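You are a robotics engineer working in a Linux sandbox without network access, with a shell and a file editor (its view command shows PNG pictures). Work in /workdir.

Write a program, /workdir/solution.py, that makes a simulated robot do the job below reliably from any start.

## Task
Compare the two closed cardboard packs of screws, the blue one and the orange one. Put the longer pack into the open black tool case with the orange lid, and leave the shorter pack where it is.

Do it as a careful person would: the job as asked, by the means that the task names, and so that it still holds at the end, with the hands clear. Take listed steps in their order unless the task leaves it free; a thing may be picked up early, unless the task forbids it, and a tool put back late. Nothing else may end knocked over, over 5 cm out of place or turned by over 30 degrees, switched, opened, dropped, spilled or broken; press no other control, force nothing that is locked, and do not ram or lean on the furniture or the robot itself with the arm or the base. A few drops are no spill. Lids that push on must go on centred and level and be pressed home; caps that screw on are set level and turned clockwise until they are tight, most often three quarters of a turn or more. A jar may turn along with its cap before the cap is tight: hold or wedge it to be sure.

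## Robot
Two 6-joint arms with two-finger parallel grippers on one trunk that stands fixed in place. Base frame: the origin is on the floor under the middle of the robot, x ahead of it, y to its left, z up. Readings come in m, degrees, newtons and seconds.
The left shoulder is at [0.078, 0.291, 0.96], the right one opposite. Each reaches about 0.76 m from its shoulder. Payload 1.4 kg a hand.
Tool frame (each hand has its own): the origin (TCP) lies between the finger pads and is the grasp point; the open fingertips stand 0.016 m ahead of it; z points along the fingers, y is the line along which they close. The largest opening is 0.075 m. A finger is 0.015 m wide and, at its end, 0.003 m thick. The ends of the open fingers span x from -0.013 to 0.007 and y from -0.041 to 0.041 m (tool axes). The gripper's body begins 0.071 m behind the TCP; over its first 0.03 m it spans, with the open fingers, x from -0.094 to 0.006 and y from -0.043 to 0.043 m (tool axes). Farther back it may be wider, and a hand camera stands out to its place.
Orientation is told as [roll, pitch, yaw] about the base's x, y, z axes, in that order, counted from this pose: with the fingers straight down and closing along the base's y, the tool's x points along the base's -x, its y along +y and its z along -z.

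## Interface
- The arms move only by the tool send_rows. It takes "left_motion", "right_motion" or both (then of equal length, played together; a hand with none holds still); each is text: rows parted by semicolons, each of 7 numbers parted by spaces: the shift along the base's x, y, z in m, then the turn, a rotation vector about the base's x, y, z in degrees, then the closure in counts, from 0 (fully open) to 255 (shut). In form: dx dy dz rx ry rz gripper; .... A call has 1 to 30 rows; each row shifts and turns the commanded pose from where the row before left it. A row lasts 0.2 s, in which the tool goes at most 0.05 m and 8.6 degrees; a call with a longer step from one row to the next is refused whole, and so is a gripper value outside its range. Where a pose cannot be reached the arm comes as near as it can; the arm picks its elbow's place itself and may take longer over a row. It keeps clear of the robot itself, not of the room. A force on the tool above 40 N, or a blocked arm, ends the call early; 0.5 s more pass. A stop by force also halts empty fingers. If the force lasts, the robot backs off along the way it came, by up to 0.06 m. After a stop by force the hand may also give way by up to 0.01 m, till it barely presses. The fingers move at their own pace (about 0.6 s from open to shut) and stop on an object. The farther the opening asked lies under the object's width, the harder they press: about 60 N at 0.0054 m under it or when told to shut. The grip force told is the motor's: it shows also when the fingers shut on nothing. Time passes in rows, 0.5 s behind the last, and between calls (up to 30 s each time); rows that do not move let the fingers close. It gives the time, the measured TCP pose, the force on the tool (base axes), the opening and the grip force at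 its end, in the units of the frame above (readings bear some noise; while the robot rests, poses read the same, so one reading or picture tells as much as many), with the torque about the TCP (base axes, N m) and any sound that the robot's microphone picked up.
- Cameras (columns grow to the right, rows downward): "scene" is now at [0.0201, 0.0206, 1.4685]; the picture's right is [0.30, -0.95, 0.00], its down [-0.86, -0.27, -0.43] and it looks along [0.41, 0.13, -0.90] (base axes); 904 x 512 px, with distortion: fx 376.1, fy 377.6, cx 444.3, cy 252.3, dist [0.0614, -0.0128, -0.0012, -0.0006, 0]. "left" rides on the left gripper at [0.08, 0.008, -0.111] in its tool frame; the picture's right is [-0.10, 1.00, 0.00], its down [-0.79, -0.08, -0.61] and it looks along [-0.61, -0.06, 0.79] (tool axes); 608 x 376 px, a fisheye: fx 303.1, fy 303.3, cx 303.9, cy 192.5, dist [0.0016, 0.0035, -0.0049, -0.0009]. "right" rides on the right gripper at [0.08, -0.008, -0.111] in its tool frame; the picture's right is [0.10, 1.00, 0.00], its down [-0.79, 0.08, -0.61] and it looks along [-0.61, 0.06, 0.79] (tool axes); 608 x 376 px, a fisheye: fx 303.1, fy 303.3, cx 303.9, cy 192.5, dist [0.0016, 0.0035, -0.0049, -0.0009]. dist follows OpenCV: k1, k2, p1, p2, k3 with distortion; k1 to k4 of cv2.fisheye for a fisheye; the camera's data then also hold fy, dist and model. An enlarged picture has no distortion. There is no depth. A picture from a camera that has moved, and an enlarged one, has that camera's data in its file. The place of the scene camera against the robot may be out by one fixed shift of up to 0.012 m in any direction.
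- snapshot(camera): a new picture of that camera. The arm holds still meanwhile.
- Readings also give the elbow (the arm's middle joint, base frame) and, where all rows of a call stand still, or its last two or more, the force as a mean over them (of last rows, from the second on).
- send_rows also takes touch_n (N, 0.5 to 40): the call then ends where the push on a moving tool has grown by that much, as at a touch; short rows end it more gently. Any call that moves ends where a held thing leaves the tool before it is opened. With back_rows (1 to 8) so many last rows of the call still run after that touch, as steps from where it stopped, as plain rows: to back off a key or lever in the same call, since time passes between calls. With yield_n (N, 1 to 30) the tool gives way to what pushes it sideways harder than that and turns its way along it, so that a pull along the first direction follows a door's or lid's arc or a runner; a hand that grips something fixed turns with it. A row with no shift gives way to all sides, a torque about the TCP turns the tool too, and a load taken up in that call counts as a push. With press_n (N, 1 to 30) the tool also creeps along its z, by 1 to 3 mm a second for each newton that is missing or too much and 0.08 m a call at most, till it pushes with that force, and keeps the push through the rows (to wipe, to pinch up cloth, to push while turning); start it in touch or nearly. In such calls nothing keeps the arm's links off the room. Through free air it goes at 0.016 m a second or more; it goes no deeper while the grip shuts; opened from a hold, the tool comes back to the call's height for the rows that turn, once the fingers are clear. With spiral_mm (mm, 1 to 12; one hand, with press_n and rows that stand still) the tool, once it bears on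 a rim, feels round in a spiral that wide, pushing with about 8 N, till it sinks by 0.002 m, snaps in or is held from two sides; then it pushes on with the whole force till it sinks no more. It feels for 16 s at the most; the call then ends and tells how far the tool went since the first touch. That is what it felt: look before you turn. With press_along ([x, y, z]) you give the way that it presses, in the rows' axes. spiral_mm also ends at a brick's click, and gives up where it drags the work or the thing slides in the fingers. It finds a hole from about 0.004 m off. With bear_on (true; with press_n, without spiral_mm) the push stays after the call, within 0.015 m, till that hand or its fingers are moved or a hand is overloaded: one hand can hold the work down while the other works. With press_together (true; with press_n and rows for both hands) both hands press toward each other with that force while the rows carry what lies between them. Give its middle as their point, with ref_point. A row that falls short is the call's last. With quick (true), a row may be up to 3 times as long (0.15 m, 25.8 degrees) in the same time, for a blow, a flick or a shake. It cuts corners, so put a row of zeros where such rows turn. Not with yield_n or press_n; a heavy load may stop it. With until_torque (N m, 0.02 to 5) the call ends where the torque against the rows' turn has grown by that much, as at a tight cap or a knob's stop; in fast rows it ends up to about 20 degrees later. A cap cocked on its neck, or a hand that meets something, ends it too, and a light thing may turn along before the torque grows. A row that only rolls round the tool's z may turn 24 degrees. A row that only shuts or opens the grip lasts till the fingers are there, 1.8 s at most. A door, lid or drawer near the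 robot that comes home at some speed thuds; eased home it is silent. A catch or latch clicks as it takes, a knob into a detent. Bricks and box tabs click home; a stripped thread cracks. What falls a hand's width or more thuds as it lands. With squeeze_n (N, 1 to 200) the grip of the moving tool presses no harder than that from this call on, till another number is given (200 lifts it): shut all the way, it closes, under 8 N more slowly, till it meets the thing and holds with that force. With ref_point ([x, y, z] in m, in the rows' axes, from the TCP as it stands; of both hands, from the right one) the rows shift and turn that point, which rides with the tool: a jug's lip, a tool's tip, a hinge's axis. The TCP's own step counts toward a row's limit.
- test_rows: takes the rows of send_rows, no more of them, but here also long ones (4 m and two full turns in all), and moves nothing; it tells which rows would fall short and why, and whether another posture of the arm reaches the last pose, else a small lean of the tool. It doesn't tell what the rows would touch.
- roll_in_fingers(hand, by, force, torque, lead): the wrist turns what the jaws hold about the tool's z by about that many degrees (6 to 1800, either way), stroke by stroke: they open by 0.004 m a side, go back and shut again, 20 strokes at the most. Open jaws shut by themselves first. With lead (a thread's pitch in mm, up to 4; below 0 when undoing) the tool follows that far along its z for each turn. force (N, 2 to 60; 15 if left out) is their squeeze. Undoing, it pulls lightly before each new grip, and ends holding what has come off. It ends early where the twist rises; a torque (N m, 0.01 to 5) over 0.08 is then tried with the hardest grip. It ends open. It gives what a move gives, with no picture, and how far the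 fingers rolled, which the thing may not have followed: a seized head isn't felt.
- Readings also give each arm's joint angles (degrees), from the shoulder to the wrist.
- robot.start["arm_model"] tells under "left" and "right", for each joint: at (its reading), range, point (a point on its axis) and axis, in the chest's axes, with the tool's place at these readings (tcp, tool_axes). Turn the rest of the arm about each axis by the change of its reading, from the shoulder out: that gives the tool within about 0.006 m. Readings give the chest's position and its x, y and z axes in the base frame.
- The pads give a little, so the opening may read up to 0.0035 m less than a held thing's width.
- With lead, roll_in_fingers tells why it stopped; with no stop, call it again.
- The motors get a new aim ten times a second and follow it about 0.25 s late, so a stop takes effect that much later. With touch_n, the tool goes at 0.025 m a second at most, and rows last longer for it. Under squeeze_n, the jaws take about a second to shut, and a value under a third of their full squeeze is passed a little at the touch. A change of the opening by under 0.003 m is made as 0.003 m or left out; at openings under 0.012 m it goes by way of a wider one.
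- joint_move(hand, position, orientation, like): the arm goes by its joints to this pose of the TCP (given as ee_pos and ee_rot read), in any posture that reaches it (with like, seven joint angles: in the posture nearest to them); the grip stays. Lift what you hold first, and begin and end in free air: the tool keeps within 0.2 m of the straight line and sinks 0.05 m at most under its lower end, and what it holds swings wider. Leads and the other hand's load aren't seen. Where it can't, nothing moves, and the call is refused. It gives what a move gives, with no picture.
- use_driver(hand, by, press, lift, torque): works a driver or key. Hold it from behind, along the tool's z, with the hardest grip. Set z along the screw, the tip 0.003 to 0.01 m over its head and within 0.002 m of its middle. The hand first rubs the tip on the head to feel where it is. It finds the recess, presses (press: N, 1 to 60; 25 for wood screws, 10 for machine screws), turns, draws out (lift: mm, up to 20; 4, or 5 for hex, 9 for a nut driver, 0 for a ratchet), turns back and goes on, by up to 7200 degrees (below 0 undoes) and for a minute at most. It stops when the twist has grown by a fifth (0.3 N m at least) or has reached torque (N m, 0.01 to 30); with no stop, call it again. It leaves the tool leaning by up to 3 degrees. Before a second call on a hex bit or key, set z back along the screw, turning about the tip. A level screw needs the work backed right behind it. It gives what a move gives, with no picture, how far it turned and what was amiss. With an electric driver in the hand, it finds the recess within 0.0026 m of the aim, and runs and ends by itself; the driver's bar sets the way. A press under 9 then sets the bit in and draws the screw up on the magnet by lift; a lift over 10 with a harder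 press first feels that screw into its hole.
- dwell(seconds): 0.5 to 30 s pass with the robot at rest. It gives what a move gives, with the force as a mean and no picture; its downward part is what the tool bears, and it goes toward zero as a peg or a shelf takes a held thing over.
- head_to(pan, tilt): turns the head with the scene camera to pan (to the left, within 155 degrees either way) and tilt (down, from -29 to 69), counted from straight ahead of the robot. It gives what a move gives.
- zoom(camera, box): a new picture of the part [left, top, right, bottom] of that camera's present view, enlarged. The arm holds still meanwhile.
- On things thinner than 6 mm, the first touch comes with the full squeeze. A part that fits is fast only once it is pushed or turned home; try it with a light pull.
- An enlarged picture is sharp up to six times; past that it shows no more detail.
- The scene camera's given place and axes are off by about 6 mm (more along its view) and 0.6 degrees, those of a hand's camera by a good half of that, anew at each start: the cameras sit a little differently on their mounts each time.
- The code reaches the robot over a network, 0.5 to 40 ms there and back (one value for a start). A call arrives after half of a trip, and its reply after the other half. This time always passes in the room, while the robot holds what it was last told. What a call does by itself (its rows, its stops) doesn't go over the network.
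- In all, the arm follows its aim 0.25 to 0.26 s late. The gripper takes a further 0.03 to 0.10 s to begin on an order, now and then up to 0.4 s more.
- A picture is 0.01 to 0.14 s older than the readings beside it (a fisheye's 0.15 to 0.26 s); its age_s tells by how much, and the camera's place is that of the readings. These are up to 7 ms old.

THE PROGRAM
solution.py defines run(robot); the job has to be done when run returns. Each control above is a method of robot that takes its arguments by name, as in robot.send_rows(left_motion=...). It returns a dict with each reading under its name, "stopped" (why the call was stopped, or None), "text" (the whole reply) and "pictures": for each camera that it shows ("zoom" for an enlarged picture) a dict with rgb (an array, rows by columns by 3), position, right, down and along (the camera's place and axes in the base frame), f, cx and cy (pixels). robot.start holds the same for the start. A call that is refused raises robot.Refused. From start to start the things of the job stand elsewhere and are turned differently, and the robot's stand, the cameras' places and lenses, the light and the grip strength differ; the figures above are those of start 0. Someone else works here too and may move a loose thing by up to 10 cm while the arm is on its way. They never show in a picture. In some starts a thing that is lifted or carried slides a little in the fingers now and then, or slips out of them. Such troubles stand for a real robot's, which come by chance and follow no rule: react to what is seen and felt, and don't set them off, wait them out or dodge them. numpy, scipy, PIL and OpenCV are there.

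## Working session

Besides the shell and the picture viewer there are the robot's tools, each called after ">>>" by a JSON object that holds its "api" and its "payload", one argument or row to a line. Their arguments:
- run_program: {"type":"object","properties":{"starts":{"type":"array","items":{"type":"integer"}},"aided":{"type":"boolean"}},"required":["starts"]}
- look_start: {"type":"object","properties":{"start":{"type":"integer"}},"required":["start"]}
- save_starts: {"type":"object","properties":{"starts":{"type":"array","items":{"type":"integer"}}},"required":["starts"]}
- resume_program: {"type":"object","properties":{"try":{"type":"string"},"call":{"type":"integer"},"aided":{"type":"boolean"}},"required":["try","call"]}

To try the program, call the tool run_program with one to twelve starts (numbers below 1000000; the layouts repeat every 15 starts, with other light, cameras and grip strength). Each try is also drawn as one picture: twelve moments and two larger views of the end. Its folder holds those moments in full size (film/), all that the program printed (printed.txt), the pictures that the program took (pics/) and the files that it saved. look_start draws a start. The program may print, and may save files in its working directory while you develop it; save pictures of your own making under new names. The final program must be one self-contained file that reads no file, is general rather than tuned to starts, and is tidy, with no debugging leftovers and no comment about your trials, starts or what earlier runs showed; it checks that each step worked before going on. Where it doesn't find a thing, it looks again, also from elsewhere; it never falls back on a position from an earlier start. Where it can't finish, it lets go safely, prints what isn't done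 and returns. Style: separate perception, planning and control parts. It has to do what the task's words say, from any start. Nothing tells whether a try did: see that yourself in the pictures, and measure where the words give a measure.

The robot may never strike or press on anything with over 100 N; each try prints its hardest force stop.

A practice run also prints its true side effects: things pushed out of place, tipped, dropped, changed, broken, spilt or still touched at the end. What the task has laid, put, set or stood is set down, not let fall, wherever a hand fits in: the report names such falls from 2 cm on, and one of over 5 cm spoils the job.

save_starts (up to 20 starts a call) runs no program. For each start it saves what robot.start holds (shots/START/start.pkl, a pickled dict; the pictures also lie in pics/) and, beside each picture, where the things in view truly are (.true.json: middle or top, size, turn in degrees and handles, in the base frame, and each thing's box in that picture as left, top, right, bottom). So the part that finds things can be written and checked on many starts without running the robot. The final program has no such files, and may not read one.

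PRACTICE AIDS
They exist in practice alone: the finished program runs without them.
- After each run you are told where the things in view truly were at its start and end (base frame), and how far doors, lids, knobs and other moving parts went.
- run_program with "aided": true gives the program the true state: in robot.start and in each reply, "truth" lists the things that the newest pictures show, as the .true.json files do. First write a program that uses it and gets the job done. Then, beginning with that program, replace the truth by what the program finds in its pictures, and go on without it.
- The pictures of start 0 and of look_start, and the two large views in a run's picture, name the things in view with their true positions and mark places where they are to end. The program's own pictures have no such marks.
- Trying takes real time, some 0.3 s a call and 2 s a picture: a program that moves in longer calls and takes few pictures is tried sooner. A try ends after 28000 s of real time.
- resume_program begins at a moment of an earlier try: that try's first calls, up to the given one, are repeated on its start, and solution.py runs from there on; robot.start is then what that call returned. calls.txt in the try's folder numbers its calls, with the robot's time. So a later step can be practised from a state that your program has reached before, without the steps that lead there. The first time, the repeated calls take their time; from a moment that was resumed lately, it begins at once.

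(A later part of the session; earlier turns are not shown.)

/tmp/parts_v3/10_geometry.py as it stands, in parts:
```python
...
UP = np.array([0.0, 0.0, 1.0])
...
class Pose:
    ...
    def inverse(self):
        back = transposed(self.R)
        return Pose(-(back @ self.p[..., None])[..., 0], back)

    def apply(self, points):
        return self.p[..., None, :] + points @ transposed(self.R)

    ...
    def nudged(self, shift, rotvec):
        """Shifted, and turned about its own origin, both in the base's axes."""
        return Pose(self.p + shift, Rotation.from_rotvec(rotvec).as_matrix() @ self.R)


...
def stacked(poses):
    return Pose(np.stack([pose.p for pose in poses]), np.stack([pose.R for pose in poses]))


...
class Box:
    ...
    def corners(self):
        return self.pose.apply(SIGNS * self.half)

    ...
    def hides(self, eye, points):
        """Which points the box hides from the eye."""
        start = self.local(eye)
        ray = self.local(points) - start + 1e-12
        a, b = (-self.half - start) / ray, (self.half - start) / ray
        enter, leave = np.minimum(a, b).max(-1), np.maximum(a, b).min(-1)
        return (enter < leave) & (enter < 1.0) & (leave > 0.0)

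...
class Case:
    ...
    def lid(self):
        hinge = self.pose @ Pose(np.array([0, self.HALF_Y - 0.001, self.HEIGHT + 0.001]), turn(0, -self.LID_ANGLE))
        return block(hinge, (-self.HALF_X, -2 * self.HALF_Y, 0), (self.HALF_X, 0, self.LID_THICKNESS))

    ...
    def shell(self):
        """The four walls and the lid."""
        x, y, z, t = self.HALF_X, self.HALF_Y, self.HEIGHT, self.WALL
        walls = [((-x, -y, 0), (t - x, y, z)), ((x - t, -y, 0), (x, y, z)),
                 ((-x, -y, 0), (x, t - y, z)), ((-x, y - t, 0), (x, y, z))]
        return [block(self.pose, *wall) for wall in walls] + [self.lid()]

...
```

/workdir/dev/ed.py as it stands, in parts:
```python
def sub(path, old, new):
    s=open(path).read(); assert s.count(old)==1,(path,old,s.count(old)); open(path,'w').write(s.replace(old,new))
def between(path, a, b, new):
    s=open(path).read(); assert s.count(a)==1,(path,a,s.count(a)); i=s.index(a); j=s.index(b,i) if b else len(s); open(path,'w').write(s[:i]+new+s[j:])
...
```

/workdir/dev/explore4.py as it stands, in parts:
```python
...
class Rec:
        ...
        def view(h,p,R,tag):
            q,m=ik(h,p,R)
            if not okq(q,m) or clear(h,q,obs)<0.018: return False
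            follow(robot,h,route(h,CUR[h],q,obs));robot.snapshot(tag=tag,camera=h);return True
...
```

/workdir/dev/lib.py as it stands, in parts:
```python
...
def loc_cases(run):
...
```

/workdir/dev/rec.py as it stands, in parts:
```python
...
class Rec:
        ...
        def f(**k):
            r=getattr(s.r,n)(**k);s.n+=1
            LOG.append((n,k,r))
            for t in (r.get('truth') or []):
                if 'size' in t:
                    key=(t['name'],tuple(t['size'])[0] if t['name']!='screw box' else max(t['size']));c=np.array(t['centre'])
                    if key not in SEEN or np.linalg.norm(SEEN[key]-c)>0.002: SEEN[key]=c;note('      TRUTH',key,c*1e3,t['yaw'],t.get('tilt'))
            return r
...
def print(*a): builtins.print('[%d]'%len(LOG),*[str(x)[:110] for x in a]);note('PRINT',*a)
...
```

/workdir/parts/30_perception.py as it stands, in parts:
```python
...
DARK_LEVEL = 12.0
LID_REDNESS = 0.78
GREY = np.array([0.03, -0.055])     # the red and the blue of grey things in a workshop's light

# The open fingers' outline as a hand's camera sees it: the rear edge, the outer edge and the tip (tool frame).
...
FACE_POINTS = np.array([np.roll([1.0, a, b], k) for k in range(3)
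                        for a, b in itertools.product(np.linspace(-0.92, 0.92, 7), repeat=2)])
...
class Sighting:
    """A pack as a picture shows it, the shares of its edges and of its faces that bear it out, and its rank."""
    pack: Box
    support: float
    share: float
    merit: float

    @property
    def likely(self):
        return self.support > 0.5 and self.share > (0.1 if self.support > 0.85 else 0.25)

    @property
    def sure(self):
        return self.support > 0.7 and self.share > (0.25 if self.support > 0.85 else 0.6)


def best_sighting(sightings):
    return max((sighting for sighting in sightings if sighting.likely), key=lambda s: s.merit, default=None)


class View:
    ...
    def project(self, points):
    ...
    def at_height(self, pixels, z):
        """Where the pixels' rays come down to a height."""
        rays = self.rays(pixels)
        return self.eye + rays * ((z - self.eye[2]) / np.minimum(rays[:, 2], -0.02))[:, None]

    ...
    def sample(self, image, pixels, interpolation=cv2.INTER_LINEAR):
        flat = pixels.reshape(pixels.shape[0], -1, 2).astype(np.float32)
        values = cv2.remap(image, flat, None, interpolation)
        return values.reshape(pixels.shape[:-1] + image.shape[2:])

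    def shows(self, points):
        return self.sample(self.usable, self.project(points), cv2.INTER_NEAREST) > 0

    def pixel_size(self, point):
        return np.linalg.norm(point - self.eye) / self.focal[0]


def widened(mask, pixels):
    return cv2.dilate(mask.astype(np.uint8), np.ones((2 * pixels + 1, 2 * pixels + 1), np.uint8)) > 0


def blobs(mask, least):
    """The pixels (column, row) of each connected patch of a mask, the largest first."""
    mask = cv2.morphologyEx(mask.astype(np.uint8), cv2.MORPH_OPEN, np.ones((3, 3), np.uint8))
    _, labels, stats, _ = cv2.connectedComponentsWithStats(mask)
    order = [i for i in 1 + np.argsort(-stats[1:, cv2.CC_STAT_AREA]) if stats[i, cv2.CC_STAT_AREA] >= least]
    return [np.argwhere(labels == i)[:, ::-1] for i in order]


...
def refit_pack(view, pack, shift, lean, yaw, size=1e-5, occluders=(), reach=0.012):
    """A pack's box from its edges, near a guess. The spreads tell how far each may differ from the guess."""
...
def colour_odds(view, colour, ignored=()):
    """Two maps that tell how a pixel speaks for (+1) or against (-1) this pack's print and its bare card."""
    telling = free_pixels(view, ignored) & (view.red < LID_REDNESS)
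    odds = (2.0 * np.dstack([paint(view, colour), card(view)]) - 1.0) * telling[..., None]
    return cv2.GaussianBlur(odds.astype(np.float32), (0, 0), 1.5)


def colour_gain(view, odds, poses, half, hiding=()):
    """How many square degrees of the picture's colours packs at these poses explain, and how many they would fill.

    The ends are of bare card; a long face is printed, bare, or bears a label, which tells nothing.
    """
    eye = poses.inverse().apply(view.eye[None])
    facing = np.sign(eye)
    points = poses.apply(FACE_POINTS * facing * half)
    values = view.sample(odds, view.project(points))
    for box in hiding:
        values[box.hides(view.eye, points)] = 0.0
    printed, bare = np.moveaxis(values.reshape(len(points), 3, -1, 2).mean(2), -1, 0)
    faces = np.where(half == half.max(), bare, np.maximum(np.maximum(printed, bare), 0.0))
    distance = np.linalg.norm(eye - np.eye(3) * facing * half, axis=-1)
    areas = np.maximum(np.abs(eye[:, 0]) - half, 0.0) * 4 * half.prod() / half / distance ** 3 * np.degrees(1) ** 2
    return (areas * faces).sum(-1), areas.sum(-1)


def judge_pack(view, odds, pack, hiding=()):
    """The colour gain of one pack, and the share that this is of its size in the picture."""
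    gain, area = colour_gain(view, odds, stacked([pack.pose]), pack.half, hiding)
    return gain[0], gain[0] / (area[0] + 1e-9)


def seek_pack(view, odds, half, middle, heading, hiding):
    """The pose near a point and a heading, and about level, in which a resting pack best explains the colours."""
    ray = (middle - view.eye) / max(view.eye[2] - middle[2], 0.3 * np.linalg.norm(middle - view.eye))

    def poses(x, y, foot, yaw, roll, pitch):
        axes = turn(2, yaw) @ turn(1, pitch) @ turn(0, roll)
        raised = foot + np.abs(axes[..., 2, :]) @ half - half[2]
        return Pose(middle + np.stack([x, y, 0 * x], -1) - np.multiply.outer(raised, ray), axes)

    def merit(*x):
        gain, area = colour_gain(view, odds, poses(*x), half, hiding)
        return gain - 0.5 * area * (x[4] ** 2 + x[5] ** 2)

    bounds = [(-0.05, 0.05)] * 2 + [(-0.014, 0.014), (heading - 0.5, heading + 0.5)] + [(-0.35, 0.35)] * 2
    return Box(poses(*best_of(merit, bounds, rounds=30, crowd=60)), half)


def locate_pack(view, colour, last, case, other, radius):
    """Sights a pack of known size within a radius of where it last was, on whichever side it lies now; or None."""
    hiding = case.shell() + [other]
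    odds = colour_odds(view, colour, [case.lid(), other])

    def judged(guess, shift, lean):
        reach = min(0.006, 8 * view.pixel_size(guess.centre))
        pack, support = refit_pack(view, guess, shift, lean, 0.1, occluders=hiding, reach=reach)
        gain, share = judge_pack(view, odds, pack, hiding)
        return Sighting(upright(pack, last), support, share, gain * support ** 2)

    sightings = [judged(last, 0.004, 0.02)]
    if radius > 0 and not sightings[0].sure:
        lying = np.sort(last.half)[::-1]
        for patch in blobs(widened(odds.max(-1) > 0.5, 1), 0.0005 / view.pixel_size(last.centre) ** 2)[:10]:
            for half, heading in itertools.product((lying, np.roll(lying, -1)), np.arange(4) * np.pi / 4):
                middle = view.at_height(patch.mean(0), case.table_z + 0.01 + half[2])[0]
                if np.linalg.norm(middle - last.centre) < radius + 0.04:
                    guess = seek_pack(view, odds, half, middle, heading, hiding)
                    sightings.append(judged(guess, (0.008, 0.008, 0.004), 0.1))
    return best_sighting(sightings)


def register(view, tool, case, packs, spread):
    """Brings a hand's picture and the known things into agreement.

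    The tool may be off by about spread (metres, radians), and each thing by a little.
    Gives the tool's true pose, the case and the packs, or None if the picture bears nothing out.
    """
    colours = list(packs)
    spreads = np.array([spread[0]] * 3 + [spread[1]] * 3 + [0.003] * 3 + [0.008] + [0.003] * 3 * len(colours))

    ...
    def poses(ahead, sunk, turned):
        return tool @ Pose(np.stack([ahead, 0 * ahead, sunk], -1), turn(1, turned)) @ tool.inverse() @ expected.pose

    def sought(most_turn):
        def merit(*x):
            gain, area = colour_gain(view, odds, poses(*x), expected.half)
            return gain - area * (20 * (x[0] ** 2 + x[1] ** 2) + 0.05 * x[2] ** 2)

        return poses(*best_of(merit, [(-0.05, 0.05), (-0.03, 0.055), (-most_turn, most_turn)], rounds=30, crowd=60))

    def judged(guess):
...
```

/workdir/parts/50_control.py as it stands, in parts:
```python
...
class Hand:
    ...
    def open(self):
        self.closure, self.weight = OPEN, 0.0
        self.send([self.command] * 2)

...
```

```bash
cd /workdir; cat parts/40_planning.py parts/20_kinematics.py
```

```text
# ======================================================================================
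# Planning
# ======================================================================================

PARKED = np.array([-25.0, 15.0, 90.0, 70.0, 90.0, 0.0])
LOOKOUTS = np.array([[swing, 25.0, 95.0, 75.0, 90.0, 0.0] for swing in (0.0, 35.0)])
LOOK_BACK, NEAR_BACK = 0.13, 0.075   # how far before the grasp the hand stops to look
LIFT = 0.05
OVER_RIM = 0.025
ROOMY = 0.014                       # more room than this is hardly worth anything
TOO_TIGHT = -0.006                  # with less room than this, a plan is not tried
LEAST_SLACK = 0.003                 # how much of its full stretch an arm keeps in hand
DETOUR = 0.006                      # how much more room a relay to the other hand has to win


def link_balls(hand):
    """Balls (x, y, z, radius) that cover upper arm, forearm, wrist and open hand, each in its link's frame."""
    upper = [(0, 0, z, 0.05) for z in (0.1, 0.16, 0.21)]
    fore = [(-0.06, 0, z, 0.036) for z in np.linspace(0.06, 0.21, 6)] + [(0, 0, 0, 0.055)]
    wrist = [(0, -0.012, 0, 0.033), (0, 0.012, 0, 0.033), (-0.025, 0, 0.04, 0.034),
             (-0.055, 0, 0.074, 0.034), (-0.08, 0, 0.074, 0.034)]
    across = (-0.005, -0.031, -0.057, -0.083)
    finger = [(-0.001, 0.0385, 0.01, 0.007), (-0.008, 0.0405, -0.008, 0.012), (-0.006, 0.0445, -0.03, 0.013),
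              (-0.035, 0.0445, -0.028, 0.012)] + [(x, 0.0535, -0.054, 0.014) for x in across]
    tool = [(x, side * y, z, r) for x, y, z, r in finger for side in (-1, 1)]
    tool += [(x, y, -0.073, 0.014) for x in across for y in (-0.031, 0, 0.031)]
    tool += [(-0.044, 0, z, 0.031) for z in (-0.105, -0.135, -0.165)] + [(-0.083, 0, -0.095, 0.017)]
    tool += [(x, 0.005 * SIDE[hand], -0.12, 0.011) for x in (0.0, 0.02, 0.04, 0.06)]
    tool += [(0.086, 0.009 * SIDE[hand], -0.119, 0.017)]
    return [np.array(balls, float) for balls in (upper, fore, wrist, tool)]


LINK_BALLS = {hand: link_balls(hand) for hand in SIDE}


def room(centres, radii, obstacles):
    """The least gap between sets of balls and the obstacles."""
    points = np.ascontiguousarray(centres.reshape(-1, 3).T, np.float32)
    least = np.full(points.shape[1], np.inf, np.float32)
    for box in obstacles:
        axes, centre, half = (np.float32(a) for a in (box.pose.R.T, box.centre[:, None], box.half[:, None]))
        out = np.abs(axes @ (points - centre)) - half
        gap = np.sqrt((np.maximum(out, 0) ** 2).sum(0)) + np.minimum(out.max(0), 0)
        least = np.minimum(least, gap)
    return (least.reshape(centres.shape[:-1]) - radii).min(-1).astype(float)


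def pack_room(pose, half, obstacles):
    """The least gap between a pack at these poses and the obstacles."""
    lattice = np.array(list(itertools.product(np.linspace(-1, 1, 5), (-1, 0, 1), (-1, 1))))
    return room(pose.apply(lattice * half), 0.0, obstacles)


def joint_room(joints):
    """How many degrees the joints are from their limits, and the upper arm and the forearm from the trunk's plate."""
    swing, shoulder, elbow = np.moveaxis(joints[..., :3], -1, 0)
    upper = np.interp(swing, [45, 58, 70, 90], [113, 103, 100, 98]) - shoulder
    fore = (np.interp(shoulder, [35, 50, 65, 80, 95], [138, 162, 153, 143, 137]) - elbow
            - np.interp(swing, [-40, -15, 0, 20, 40, 60], [12, 0, 0, 3, 12, 35]))
    return np.minimum.reduce([np.minimum(joints - JOINT_LOW, JOINT_HIGH - joints).min(-1), upper, fore])


@dataclass(frozen=True)
class Arm:
    """What is known of an arm: among the things, its tool is shifted, and turned in its own axes, from its readings."""
    hand: str
    shift: tuple = (0.0, 0.0, 0.0)
    twist: Pose = offset(0, 0, 0)

    def placed(self, reading):
        return (reading @ self.twist).shifted(self.shift)

    def reading(self, tool):
        return tool.shifted(np.negative(self.shift)) @ self.twist.inverse()

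    def corrected(self, tool, true_tool):
        reading = self.reading(tool)
        twist = Pose(np.zeros(3), Rotation.from_matrix(reading.R.T @ true_tool.R).as_matrix())
        return Arm(self.hand, tuple(true_tool.p - reading.p), twist)

    def tool(self, joints):
        return self.placed(tool_pose(self.hand, joints))

    def solve(self, tool):
        return solve_joints(self.hand, self.reading(tool))

    def balls(self, joints):
        upper, fore, wrist, reading = links(self.hand, joints)
        tool = self.placed(reading)
        frames = upper.shifted(self.shift), fore.shifted(self.shift), tool @ reading.inverse() @ wrist, tool
        balls = LINK_BALLS[self.hand]
        return (np.concatenate([frame.apply(b[:, :3]) for frame, b in zip(frames, balls)], -2),
                np.concatenate([b[:, 3] for b in balls]))

    def margin(self, tool, obstacles):
        """The room that tool poses leave to the obstacles and, in like measure, to the arm's limits."""
        joints, slack = self.solve(tool)
        reach = np.interp(slack, [-1.0, 0.0015, 0.004, 0.014], [-1.0, 0.0, ROOMY, 0.03])
        return np.minimum.reduce([room(*self.balls(joints), obstacles), reach, 0.005 * joint_room(joints)])

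    def bearing(self, point):
        away = point - arm_base(self.hand)
        return np.arctan2(away[1], away[0])

    def leaning(self, tool, angles):
        """The pose, turned about its TCP so that the fingers point farther outward by each of these angles."""
        return tool.nudged(np.zeros((len(angles), 3)), np.outer(-angles, turn(2, self.bearing(tool.p))[:, 1]))

    def within_reach(self, tool):
        """The pose, leaning outward by as little as keeps the elbow bent."""
        poses = self.leaning(tool, np.linspace(0.0, 0.15, 60))
        return poses[np.argmax(np.minimum(self.solve(poses)[1], LEAST_SLACK))]

    def farthest(self, tool, way, most):
        """The pose, shifted along a direction by as much as the arm can go without strain."""
        shifts = np.outer(np.linspace(0.0, most, 30), way)
        joints, slack = self.solve(tool.nudged(shifts, 0 * shifts))
        easy = np.cumprod((slack > LEAST_SLACK) & (joint_room(joints) > 1.0))
        return tool.shifted(shifts[max(easy.sum() - 1, 0)])


@dataclass(frozen=True)
class Site:
    """The pack that is to be moved, and what stands round it."""
    pack: Box
    case: Case
    other: Box

    def standing(self):
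        return self.case.solids() + [self.other]

    def obstacles(self):
        return self.standing() + [self.case.table()]

    def hover(self, goal):
        """The pack's poses straight over these ones, clear of the case's rim if they are in it."""
        inside = self.case.body().distance(goal.p) < 0
        over_rim = self.case.table_z + Case.HEIGHT + OVER_RIM - lowest(goal, self.pack.half)
        return goal.shifted(np.where(inside, np.maximum(over_rim, LIFT), LIFT)[..., None] * UP)


@dataclass(frozen=True)
class Plan:
    """One carry: which hand, its pose in the pack's frame, and the pack's pose where it is let go."""
    hand: str
    grip: Pose
    goal: Pose
    into_case: bool
    margin: float
    merit: float


def worth(margin):
    return np.interp(margin, [-1.0, ROOMY, 0.03], [-1.0, ROOMY, 0.019])


GRIP_BOUNDS = [(-0.35, 1.0), (-0.012, 0.012), (0.015, 0.023)]


def grip_headings(arm, pack):
    """The ways round in which the fingers fit over the pack and the wrist can turn to it."""
    yaw = heading_of(pack.pose) - arm.bearing(pack.centre)
    return [k * np.pi / 2 for k in range(4)
            if 2 * pack.half[1 - k % 2] < FULL_OPENING - 0.008 and np.cos(yaw + k * np.pi / 2) > -0.35]


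def make_grip(half, heading, tilt, along, depth):
    """A grip from above, leaning about the line of the pads, and what speaks against it."""
    place = np.stack([along, 0 * along, half[2] - depth], -1)
    grip = level_pose(np.zeros(3), heading) @ Pose(place, turn(1, -tilt) @ FINGERS_DOWN)
    return grip, 0.15 * np.abs(along) + 0.2 * (GRIP_BOUNDS[2][1] - depth) + 0.002 * np.abs(tilt - 0.2)


def pick_margin(arm, site, grasp):
    stops = [grasp, grasp @ offset(0, 0, -0.03), grasp @ offset(0, 0, -NEAR_BACK), grasp.shifted(LIFT * UP)]
    return arm.margin(stacked(stops), site.obstacles()).min(0)


def put_margin(arm, site, grip, goal):
    rise = site.hover(goal).p - goal.p
    stops = stacked([goal.shifted(share * rise) for share in (0, 0.2, 0.4, 0.7, 1)])
    return np.minimum(arm.margin(stops @ grip, site.obstacles()).min(0),
                      pack_room(stops[::4], site.pack.half, site.standing()).min(0))


def spot_bounds(arm, site, rest=None):
    x, y = (Case.HALF_X - 0.04, Case.HALF_Y - 0.04) if rest is None else (0.005, 0.005)
    bearing = arm.bearing(site.case.pose.p if rest is None else rest)
    return [(-x, x), (-y, y), (bearing - 1.9, bearing + 1.9), (-0.1, 0.1), (-0.36, 0.36)]


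def make_spot(site, heading, x, y, yaw, roll, pitch, rest=None):
    """A pose in which the pack touches the case's floor or a resting place, and what speaks against it:
    it has to tip down if it leans."""
    ground = site.case.pose.p + Case.WALL * UP if rest is None else rest
    axes = turn(2, yaw) @ turn(1, pitch) @ turn(0, roll) @ turn(2, -heading)
    height = np.abs(axes[..., 2, :]) @ site.pack.half
    place = ground + np.stack([x, y, height], -1) @ site.case.pose.R.T
    return Pose(place, axes), 0.22 * (height - site.pack.half[2]) + 0.005 * np.abs(roll)


def poised(grip, half):
    """How far before a grip the fingertips are still clear of the pack's top."""
    return (half[2] - grip.p[2] + 0.017) / -grip.R[2, 2] + 0.008


def direct(arm, site, heading, x):
    """The carry into the case that the values of grip and spot describe."""
    grip, awkward = make_grip(site.pack.half, heading, *x[:3])
    goal, leaning = make_spot(site, heading, *x[3:])
    margin = np.minimum(pick_margin(arm, site, site.pack.pose @ grip), put_margin(arm, site, grip, goal))
    return Plan(arm.hand, grip, goal, True, margin, worth(margin) - awkward - leaning)


def plan_direct(arm, site, heading):
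    """The best grip, and spot in the case, for one hand."""
    bounds = GRIP_BOUNDS + spot_bounds(arm, site)
    return direct(arm, site, heading, best_of(lambda *x: direct(arm, site, heading, x).merit, bounds))


def plan_relay(giver, taker, site, heading, rest):
    """The giver sets the pack down over a resting place, turned so that the taker can put it into the case."""
    def plan(yaw, *x):
        place = rest + site.pack.half[2] * UP + np.zeros(np.shape(yaw) + (3,))
        goal = Pose(place, turn(2, yaw - heading))
        grip, awkward = make_grip(site.pack.half, heading, *x[:3])
        margin = np.minimum(pick_margin(giver, site, site.pack.pose @ grip), put_margin(giver, site, grip, goal))
        then = direct(taker, replace(site, pack=Box(goal, site.pack.half)), heading, x[3:])
        merit = then.merit + 0.5 * (worth(margin) - worth(1.0) - awkward) - 0.001 * np.abs(yaw - bearing)
        return Plan(giver.hand, grip, goal, False, np.minimum(margin, then.margin), merit - DETOUR)

    bearing = taker.bearing(rest)
    bounds = [(bearing - 1.2, bearing + 1.2)] + 2 * GRIP_BOUNDS + spot_bounds(taker, site)
    return plan(*best_of(lambda *x: plan(*x).merit, bounds, rounds=160))


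def choose_plan(arms, pickers, site, rests, enough):
    """The next carry: straight into the case if a hand has enough room for that, else maybe a turn for the other."""
    ways = [(arms[hand], heading) for hand in pickers for heading in grip_headings(arms[hand], site.pack)
            if can_pick(arms[hand], site, heading)]
    plans = [plan_direct(arm, site, heading) for arm, heading in ways]
    if not any(plan.margin > enough for plan in plans):
        plans += [plan_relay(arm, arms[OTHER[arm.hand]], site, heading, rest)
                  for arm, heading in ways for rest in rests]
    return max(plans, key=lambda plan: plan.merit, default=None)


def can_pick(arm, site, heading):
    """Whether a grip this way round is worth planning for."""
    tilts, places = (grid.ravel() for grid in np.meshgrid(*(np.linspace(*span, 15) for span in GRIP_BOUNDS[:2])))
    grips, _ = make_grip(site.pack.half, heading, tilts, places, 0 * tilts + GRIP_BOUNDS[2][0])
    return pick_margin(arm, site, site.pack.pose @ grips).max() > TOO_TIGHT


def plan_spot(arm, site, grip, rest=None):
    """The best spot in the case, or at a resting place, for a pack that is already held."""
    ahead = np.cross(grip.R[:, 1], UP)
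    heading = np.round(np.arctan2(ahead[1], ahead[0]) / (np.pi / 2)) * np.pi / 2

    def plan(*x):
        goal, leaning = make_spot(site, heading, *x, rest)
        margin = put_margin(arm, site, grip, goal)
        return Plan(arm.hand, grip, goal, rest is None, margin, worth(margin) - leaning)

    return plan(*best_of(lambda *x: plan(*x).merit, spot_bounds(arm, site, rest), crowd=160))


def plan_look(arm, site, grasp):
    """A tool pose before the grasp from which the hand's camera shows the pack and its surroundings."""
    too_flat = max(np.arccos(-grasp.R[2, 2]) - 0.45, 0.0)
    looks = stacked([steeper @ offset(0, 0, -back) for back in np.linspace(LOOK_BACK, NEAR_BACK, 7)
                     for steeper in arm.leaning(grasp, np.linspace(-too_flat, 0.0, 4))])
    return looks[np.argmax(np.minimum(arm.margin(looks, site.obstacles()), 0.028))]


def plan_view(arm, mount, obstacles, points):
    """A tool pose from which the hand's camera shows these points above its fingers; or None."""
    middle = points.mean(0)
    sight = mount.R @ turn(0, 0.25) @ UP

    def poses(heading, tilt, sideways, distance):
        axes = turn(2, heading) @ turn(1, -tilt) @ turn(0, sideways) @ FINGERS_DOWN
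        return Pose(middle + 0 * axes[..., 0], axes) @ Pose(-mount.p - np.multiply.outer(distance, sight), np.eye(3))

    def merit(*x):
        tools = poses(*x)
        eyes = (tools @ mount).p[..., None, :]
        hidden = np.any([box.grown(0.01).hides(eyes, points) for box in obstacles], axis=0).mean(-1)
        return 5 * arm.margin(tools, obstacles) - 0.1 * hidden - 0.1 * np.abs(x[3] - 0.3) - 0.01 * np.abs(x[1:3]).sum(0)

    bearing = arm.bearing(middle)
    tool = poses(*best_of(merit, [(bearing - 1.2, bearing + 1.2), (-0.6, 0.8), (-0.5, 0.5), (0.22, 0.55)], 40, 100))
    return tool if arm.margin(tool, obstacles) > 0.02 else None


def plan_route(arm, obstacles, start, end, load=None):
    """A smooth path of joint angles that keeps the arm and its load (a box in the tool's frame) clear; or None."""
    share = np.linspace(0, 1, 31)[:, None]

    def gaps(path):
        gap = room(*arm.balls(path), obstacles)
        if load is not None:
            gap = np.minimum(gap, pack_room(arm.tool(path) @ load.pose, load.half, obstacles))
        return gap

    def path_of(*x):
        bends = np.zeros(np.shape(x[0]) + (2, 1, 6))
        bends[..., 0, :4] = np.stack(x, -1).reshape(np.shape(x[0]) + (2, 4))
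        return (start + share * (end - start)
                + 3 * share * (1 - share) * ((1 - share) * bends[..., 0, :, :] + share * bends[..., 1, :, :]))

    def shortfall(path):
        tcp = arm.tool(path).p
        from_ends = np.linalg.norm(tcp[..., None, :] - arm.tool(ends).p, axis=-1)
        wanted = np.minimum((end_gaps - 0.002 + 0.25 * from_ends).min(-1), 0.035)
        beyond = np.maximum(min(joint_room(ends).min(), 1.0) - joint_room(path), 0.0)
        return (np.maximum(wanted - gaps(path), 0.0) + 0.005 * beyond).max(-1)

    def merit(*x):
        path = path_of(*x)
        length = np.linalg.norm(np.diff(arm.tool(path).p, axis=-2), axis=-1).sum(-1)
        return -length - 0.002 * np.abs(np.diff(path, axis=-2)).sum((-1, -2)) - 30 * shortfall(path)

    ends = np.array([start, end])
    end_gaps = gaps(ends)
    path = path_of(*np.zeros(8))
    if shortfall(path) > 0:
        path = path_of(*best_of(merit, [(-60, 60)] * 8, rounds=45, crowd=96))
    return path if gaps(path).min() > min(end_gaps.min() - 0.006, 0.005) else None
# --------------------------------------------------------------------------------------
# The arms. Joints, from the shoulder out: swing, shoulder, elbow, wrist pitch, wrist yaw, roll.

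SIDE = {"left": 1.0, "right": -1.0}
OTHER = {"left": "right", "right": "left"}
JOINT_LOW = np.array([-75.0, -40.0, 14.0, -88.0, 2.0, -118.0])
JOINT_HIGH = np.array([75.0, 118.0, 175.0, 88.0, 178.0, 118.0])
STRAIGHTEST = 23.5      # an arm that is led to its full stretch moves unpredictably
STIFFNESS = np.radians([80.0, 80.0, 80.0, 10.0, 10.0, 10.0])    # N m for each degree that a joint trails its command
FRICTION = np.array([0.18, 0.82, 0.2, 0.2, 0.28, 0.27])         # degrees that a joint trails by friction
SHOULDER_OUT, UPPER_ARM, WRIST = 0.02, 0.264, 0.074
FOREARM = np.array([-0.06, 0.0, 0.245])
HAND = np.array([0.044, 0.0, 0.1663])
FULL_OPENING = 0.075


def arm_base(hand):
    return np.array([0.06, 0.3 * SIDE[hand], 0.96])


def links(hand, joints):
    """The frames of upper arm, forearm, wrist and tool."""
    q, side = np.radians(joints), SIDE[hand]
    swing = turn(2, -side * q[..., 0])
    upper = Pose(arm_base(hand) + SHOULDER_OUT * swing[..., 0], swing @ turn(1, q[..., 1]))
    fore = upper @ Pose(UPPER_ARM * UP, turn(1, q[..., 2]))
    wrist = fore @ Pose(FOREARM, turn(1, q[..., 3]))
    roll = wrist @ Pose(WRIST * UP, turn(0, side * (np.pi / 2 - q[..., 4])) @ turn(2, -side * q[..., 5]))
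    return upper, fore, wrist, roll @ offset(*HAND)


def tool_pose(hand, joints):
    return links(hand, joints)[3]


def give(hand, joints):
    """The degrees by which the joints have to be led for each newton that hangs on the tool."""
    heights = tool_pose(hand, joints[..., None, :] + 0.1 * np.eye(7, 6)).p[..., 2]
    return (heights[..., :6] - heights[..., 6:]) / np.radians(0.1) / STIFFNESS


def solve_joints(hand, tool):
    """The joints for tool poses, and by how much the arm could stretch farther (below 0: out of reach)."""
    side = SIDE[hand]
    point = tool.p - tool.R @ HAND - arm_base(hand)
    swing = np.arctan2(point[..., 1], point[..., 0])
    m = turn(2, -swing) @ tool.R
    pitch = np.arctan2(m[..., 0, 2], m[..., 2, 2]) % (2 * np.pi)
    yaw = np.arcsin(np.clip(-m[..., 1, 2], -1.0, 1.0))
    roll = np.arctan2(m[..., 1, 0], m[..., 1, 1])
    out = np.hypot(point[..., 0], point[..., 1]) - SHOULDER_OUT - WRIST * np.sin(pitch)
    up = point[..., 2] - WRIST * np.cos(pitch)
    span, fore = np.hypot(out, up), np.linalg.norm(FOREARM)
    bend = np.arccos(np.clip((span ** 2 - UPPER_ARM ** 2 - fore ** 2) / (2 * UPPER_ARM * fore), -1.0, 1.0))
    shoulder = np.arctan2(out, up) - np.arctan2(fore * np.sin(bend), UPPER_ARM + fore * np.cos(bend))
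    elbow = bend + np.arctan2(-FOREARM[0], FOREARM[2])
    q = [-side * swing, shoulder, elbow, pitch - shoulder - elbow, np.pi / 2 - side * yaw, -side * roll]
    return unlocked(np.degrees(np.stack(q, -1))), UPPER_ARM + fore - span


def unlocked(joints):
    """The joints with a stretched elbow bent a little, which leaves the tool all but where it was."""
    return joints + np.maximum(STRAIGHTEST - joints[..., 2:3], 0.0) * [0.0, -0.49, 1.0, -0.51, 0.0, 0.0]
```

```bash
cd /workdir; ls -t dev | head -50; cat dev/t_seek.py; cat dev/ed.py
```

```text
inject2.py
final_v4.py
inject.py
t_seek.py
t_loc.py
t_loc2.py
lib.py
t_col2.py
t_held2.py
t_col.py
summ.py
p0.py
t_held.py
rec.py
ed.py
exp8.py
t_plan3.py
t_plan2.py
t_plan.py
exp7.py
exp6.py
fric.py
build.sh
dbg.py
handpics.py
exp5.py
fingers.py
handerr.py
data.py
explore4.py
explore3.py
feas.py
truth.py
camlib.py
explore2.py
explore1.py
kin.py
exec(open('/workdir/dev/lib.py').read())
import time,os,multiprocessing as mp
# cases: views where the orange pack's pose is well known; the search starts from a displaced guess
def collect():
    out=[]
    for d in sorted(glob.glob('/workdir/runs/032_*')+glob.glob('/workdir/runs/030_*')):
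        run=d.split('/')[-1];S,L,N=load(run);n=0
        for k,v,colour,last,case,other,radius,res in loc_cases(run):
            if colour!='orange' or k>125: continue
            hiding=case.shell()+[other];best=None
            for g in (last,res):
                if g is None: continue
                pack,sup=refit_pack(v,g,0.004,0.02,0.1,occluders=hiding,reach=min(0.006,8*v.pixel_size(g.centre)))
                if best is None or sup>best[1]: best=(pack,sup)
            pack,sup=best
            if sup>0.78 and v.shows(pack.corners()).sum()>=5 and not case.body().distance(pack.centre)<0:
                cam=L[k-1][1]['camera'];out.append((run,k,cam,pic(L,k),casts(S)[cam],keep_(v.camera),np.packbits(v.usable),keep_(pack),keep_(case),keep_(other)))
    return out
def keep_(x):
    if isinstance(x,Pose): return ('Pose',x.p,x.R)
    if isinstance(x,Box): return ('Box',keep_(x.pose),x.half)
    if isinstance(x,Case): return ('Case',keep_(x.pose))
if not os.path.exists('/tmp/seek.pkl'): pickle.dump(collect(),open('/tmp/seek.pkl','wb'))
CS=pickle.load(open('/tmp/seek.pkl','rb'))
def mk(i):
    run,k,cam,p,cast,camera,usable,pack,case,other=CS[i]
    v=View(p,cast);v.camera=unkeep(camera);v.usable=np.unpackbits(usable)[:v.usable.size].reshape(v.usable.shape)
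    return run,k,cam,v,unkeep(pack),unkeep(case),unkeep(other)
def err(a,b): return np.linalg.norm(a.corners()[:,None]-b.corners()[None],axis=-1).min(1).max()
def one(i):
    run,k,cam,v,pack,case,other=mk(i);rng=np.random.default_rng(i);a=rng.uniform(0,7)
    last=Box(pack.pose.nudged(rng.uniform(0.02,0.1)*np.array([np.cos(a),np.sin(a),0]),rng.uniform(-1,1)*UP),pack.half)
    t=time.process_time();r=locate_pack(v,'orange',last,case,other,0.12);t=time.process_time()-t
    r0=locate_pack(v,'orange',pack,case,other,0.12)
    return i,run,k,cam,None if r is None else (err(r.pack,pack),r.support,r.share),None if r0 is None else (err(r0.pack,pack),r0.support,r0.share),t
if __name__=='__main__':
    step=int(sys.argv[1]) if len(sys.argv)>1 else 1
    with mp.Pool(2) as pool: R=pool.map(one,range(0,len(CS),step))
    ok=lambda r:r is not None and r[0]<0.012
    print(len(R),'moved: ok',sum(ok(r[4]) for r in R),'none',sum(r[4] is None for r in R),'| unmoved ok',sum(ok(r[5]) for r in R),'none',sum(r[5] is None for r in R),'time %.1f'%np.mean([r[6] for r in R]))
    f=lambda r:'None' if r is None else '%.0fmm %.2f/%.2f'%(r[0]*1e3,r[1],r[2])
    for r in R:
        if not ok(r[4]) or not ok(r[5]): print(r[:4],f(r[4]),'|',f(r[5]))
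def sub(path, old, new):
    s=open(path).read(); assert s.count(old)==1,(path,old,s.count(old)); open(path,'w').write(s.replace(old,new))
def between(path, a, b, new):
    s=open(path).read(); assert s.count(a)==1,(path,a,s.count(a)); i=s.index(a); j=s.index(b,i) if b else len(s); open(path,'w').write(s[:i]+new+s[j:])
G,K,P,L,C,J=['/workdir/parts/'+n for n in ('10_geometry.py','20_kinematics.py','30_perception.py','40_planning.py','50_control.py','60_job.py')]
```

```bash
cd /workdir; cp -r parts /tmp/parts_v4; cat dev/p0.py; cat > /tmp/e.py <<'E'
exec(open('/workdir/dev/ed.py').read())
between(P,'def colour_gain(','def judge_pack','''def colour_gain(view, odds, poses, half, hiding=()):
    """How many square degrees of the picture's colours packs at these poses explain, and how many they would fill.

    The ends are of bare card; a long face is printed, bare, or bears a label with a printed stripe along one edge.
    """
    eye = poses.inverse().apply(view.eye[None])
    facing = np.sign(eye)
    points = poses.apply(FACE_POINTS * facing * half)
    values = view.sample(odds, view.project(points))
    for box in hiding:
        values[box.hides(view.eye, points)] = 0.0
    printed, bare = np.moveaxis(values.reshape(len(points), 3, 7, 7, 2), -1, 0)
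    stripes = np.where(np.roll(half == half.max(), -1)[:, None], printed.mean(2), printed.mean(3))
    labelled = np.maximum(*(row[..., :2].mean(-1) - row[..., 3:].mean(-1) for row in (stripes, stripes[..., ::-1])))
    printed, bare = printed.mean((2, 3)), bare.mean((2, 3))
    faces = np.where(half == half.max(), bare, np.maximum.reduce([printed, bare, LABEL_WORTH * labelled]))
    distance = np.linalg.norm(eye - np.eye(3) * facing * half, axis=-1)
    areas = np.maximum(np.abs(eye[:, 0]) - half, 0.0) * 4 * half.prod() / half / distance ** 3 * np.degrees(1) ** 2
    return (areas * faces).sum(-1), areas.sum(-1)


''')
sub(P,"LID_REDNESS = 0.78\n","LID_REDNESS = 0.78\nLABEL_WORTH = 0.3       # a label tells less than a face that is printed all over\n")
E
python /tmp/e.py; cat > /tmp/q.py <<'E'
exec(open('/workdir/dev/lib.py').read())
for k,v,colour,last,case,other,radius,res in loc_cases('039_start313'):
    if colour!='orange' or k>115 or k<40: continue
    hiding=case.shell()+[other];odds=colour_odds(v,colour,[case.lid(),other])
    pack,sup=refit_pack(v,last,0.004,0.02,0.1,occluders=hiding,reach=min(0.006,8*v.pixel_size(last.centre)))
    r=locate_pack(v,colour,last,case,other,radius)
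    print(k,'unmoved %.2f %.2f'%(sup,judge_pack(v,odds,pack,hiding)[1]),r and (r.pack.centre*1e3,r.pack.half*2e3,round(r.support,2),round(r.share,2)))
E
OMP_NUM_THREADS=1 python /tmp/q.py
```

```text
import glob as _g
for _f in sorted(_g.glob('/workdir/parts/[1-6]*.py')): exec(compile(open(_f).read(),_f,'exec'))

def _ih(self,tool,o): self.ignore_palm(tool);self.ignore_fingers(tool,o)
View.ignore_hand=_ih
42 unmoved 0.37 -0.06 (array([526.021, 279.326, 499.026]), array([102.711,  61.074,  57.079]), 0.76, np.float64(0.46))
43 unmoved 0.44 -0.07 (array([528.288, 280.184, 495.597]), array([102.711,  61.075,  57.079]), 0.94, np.float64(0.4))
48 unmoved 0.64 0.42 (array([527.915, 279.806, 501.937]), array([102.711,  61.074,  57.079]), 0.8, np.float64(0.53))
50 unmoved 0.73 0.65 (array([527.913, 279.697, 502.64 ]), array([102.711,  61.075,  57.079]), 0.73, np.float64(0.65))
53 unmoved 0.82 0.68 (array([527.656, 279.669, 502.456]), array([102.711,  61.074,  57.079]), 0.82, np.float64(0.68))
93 unmoved 0.72 0.23 None
98 unmoved 0.67 0.15 None
99 unmoved 0.46 0.10 None
101 unmoved 0.76 0.15 None
105 unmoved 0.00 0.00 None
108 unmoved 0.00 0.14 None
110 unmoved 0.00 0.00 None
113 unmoved 0.00 0.00 None
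115 unmoved 0.00 0.00 None
```

```bash
cd /workdir; cat > /tmp/e.py <<'E'
exec(open('/workdir/dev/ed.py').read())
sub(P,'''    @property
    def likely(self):''','''    @property
    def plausible(self):
        """Enough for a pack at the very place where it is expected."""
        return self.support > 0.65 and self.share > 0.1

    @property
    def likely(self):''')
sub(P,'''    sightings = [judged(last, 0.004, 0.02)]
    if radius > 0 and not sightings[0].sure:''','''    unmoved = judged(last, 0.004, 0.02)
    sightings = [unmoved]
    if radius > 0 and not unmoved.sure:''')
sub(P,'''                    sightings.append(judged(guess, (0.008, 0.008, 0.004), 0.1))
    return best_sighting(sightings)''','''                    sightings.append(judged(guess, (0.008, 0.008, 0.004), 0.1))
    return best_sighting(sightings) or (unmoved if unmoved.plausible else None)''')
E
python /tmp/e.py; OMP_NUM_THREADS=1 python /tmp/q.py; OMP_NUM_THREADS=1 timeout 570 python dev/t_seek.py
```

```text
42 unmoved 0.37 -0.06 (array([526.021, 279.326, 499.026]), array([102.711,  61.074,  57.079]), 0.76, np.float64(0.46))
43 unmoved 0.44 -0.07 (array([528.288, 280.184, 495.597]), array([102.711,  61.075,  57.079]), 0.94, np.float64(0.4))
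48 unmoved 0.64 0.42 (array([527.915, 279.806, 501.937]), array([102.711,  61.074,  57.079]), 0.8, np.float64(0.53))
50 unmoved 0.73 0.65 (array([527.913, 279.697, 502.64 ]), array([102.711,  61.075,  57.079]), 0.73, np.float64(0.65))
53 unmoved 0.82 0.68 (array([527.656, 279.669, 502.456]), array([102.711,  61.074,  57.079]), 0.82, np.float64(0.68))
93 unmoved 0.72 0.23 (array([602.971, 131.422, 490.622]), array([102.711,  61.074,  57.079]), 0.72, np.float64(0.23))
98 unmoved 0.67 0.15 (array([603.914, 133.698, 496.471]), array([102.711,  61.075,  57.079]), 0.67, np.float64(0.15))
99 unmoved 0.46 0.10 None
101 unmoved 0.76 0.15 (array([605.551, 134.299, 495.212]), array([102.711,  61.074,  57.079]), 0.76, np.float64(0.15))
105 unmoved 0.00 0.00 None
108 unmoved 0.00 0.14 None
110 unmoved 0.00 0.00 None
113 unmoved 0.00 0.00 None
115 unmoved 0.00 0.00 None
130 moved: ok 118 none 7 | unmoved ok 130 none 0 time 2.2
(11, '030_start105', 94, 'left') 17mm 0.55/0.65 | 0mm 1.00/0.69
(63, '032_start113', 49, 'left') None | 0mm 0.87/0.32
(79, '032_start120', 55, 'right') None | 0mm 0.88/0.64
(81, '032_start122', 17, 'scene') 16mm 0.78/0.73 | 0mm 0.96/0.75
(87, '032_start122', 38, 'scene') 16mm 0.71/0.73 | 0mm 0.97/0.75
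(109, '032_start128', 50, 'left') None | 0mm 0.88/0.32
(110, '032_start128', 58, 'scene') 21mm 0.73/0.84 | 1mm 0.78/0.84
(117, '032_start135', 47, 'left') 12mm 0.60/0.70 | 0mm 0.98/0.78
(119, '032_start135', 53, 'right') None | 1mm 0.86/0.68
(120, '032_start135', 56, 'right') None | 0mm 0.88/0.70
(124, '032_start143', 51, 'left') None | 0mm 0.93/0.36
(129, '032_start143', 89, 'right') None | 0mm 0.84/0.50
```

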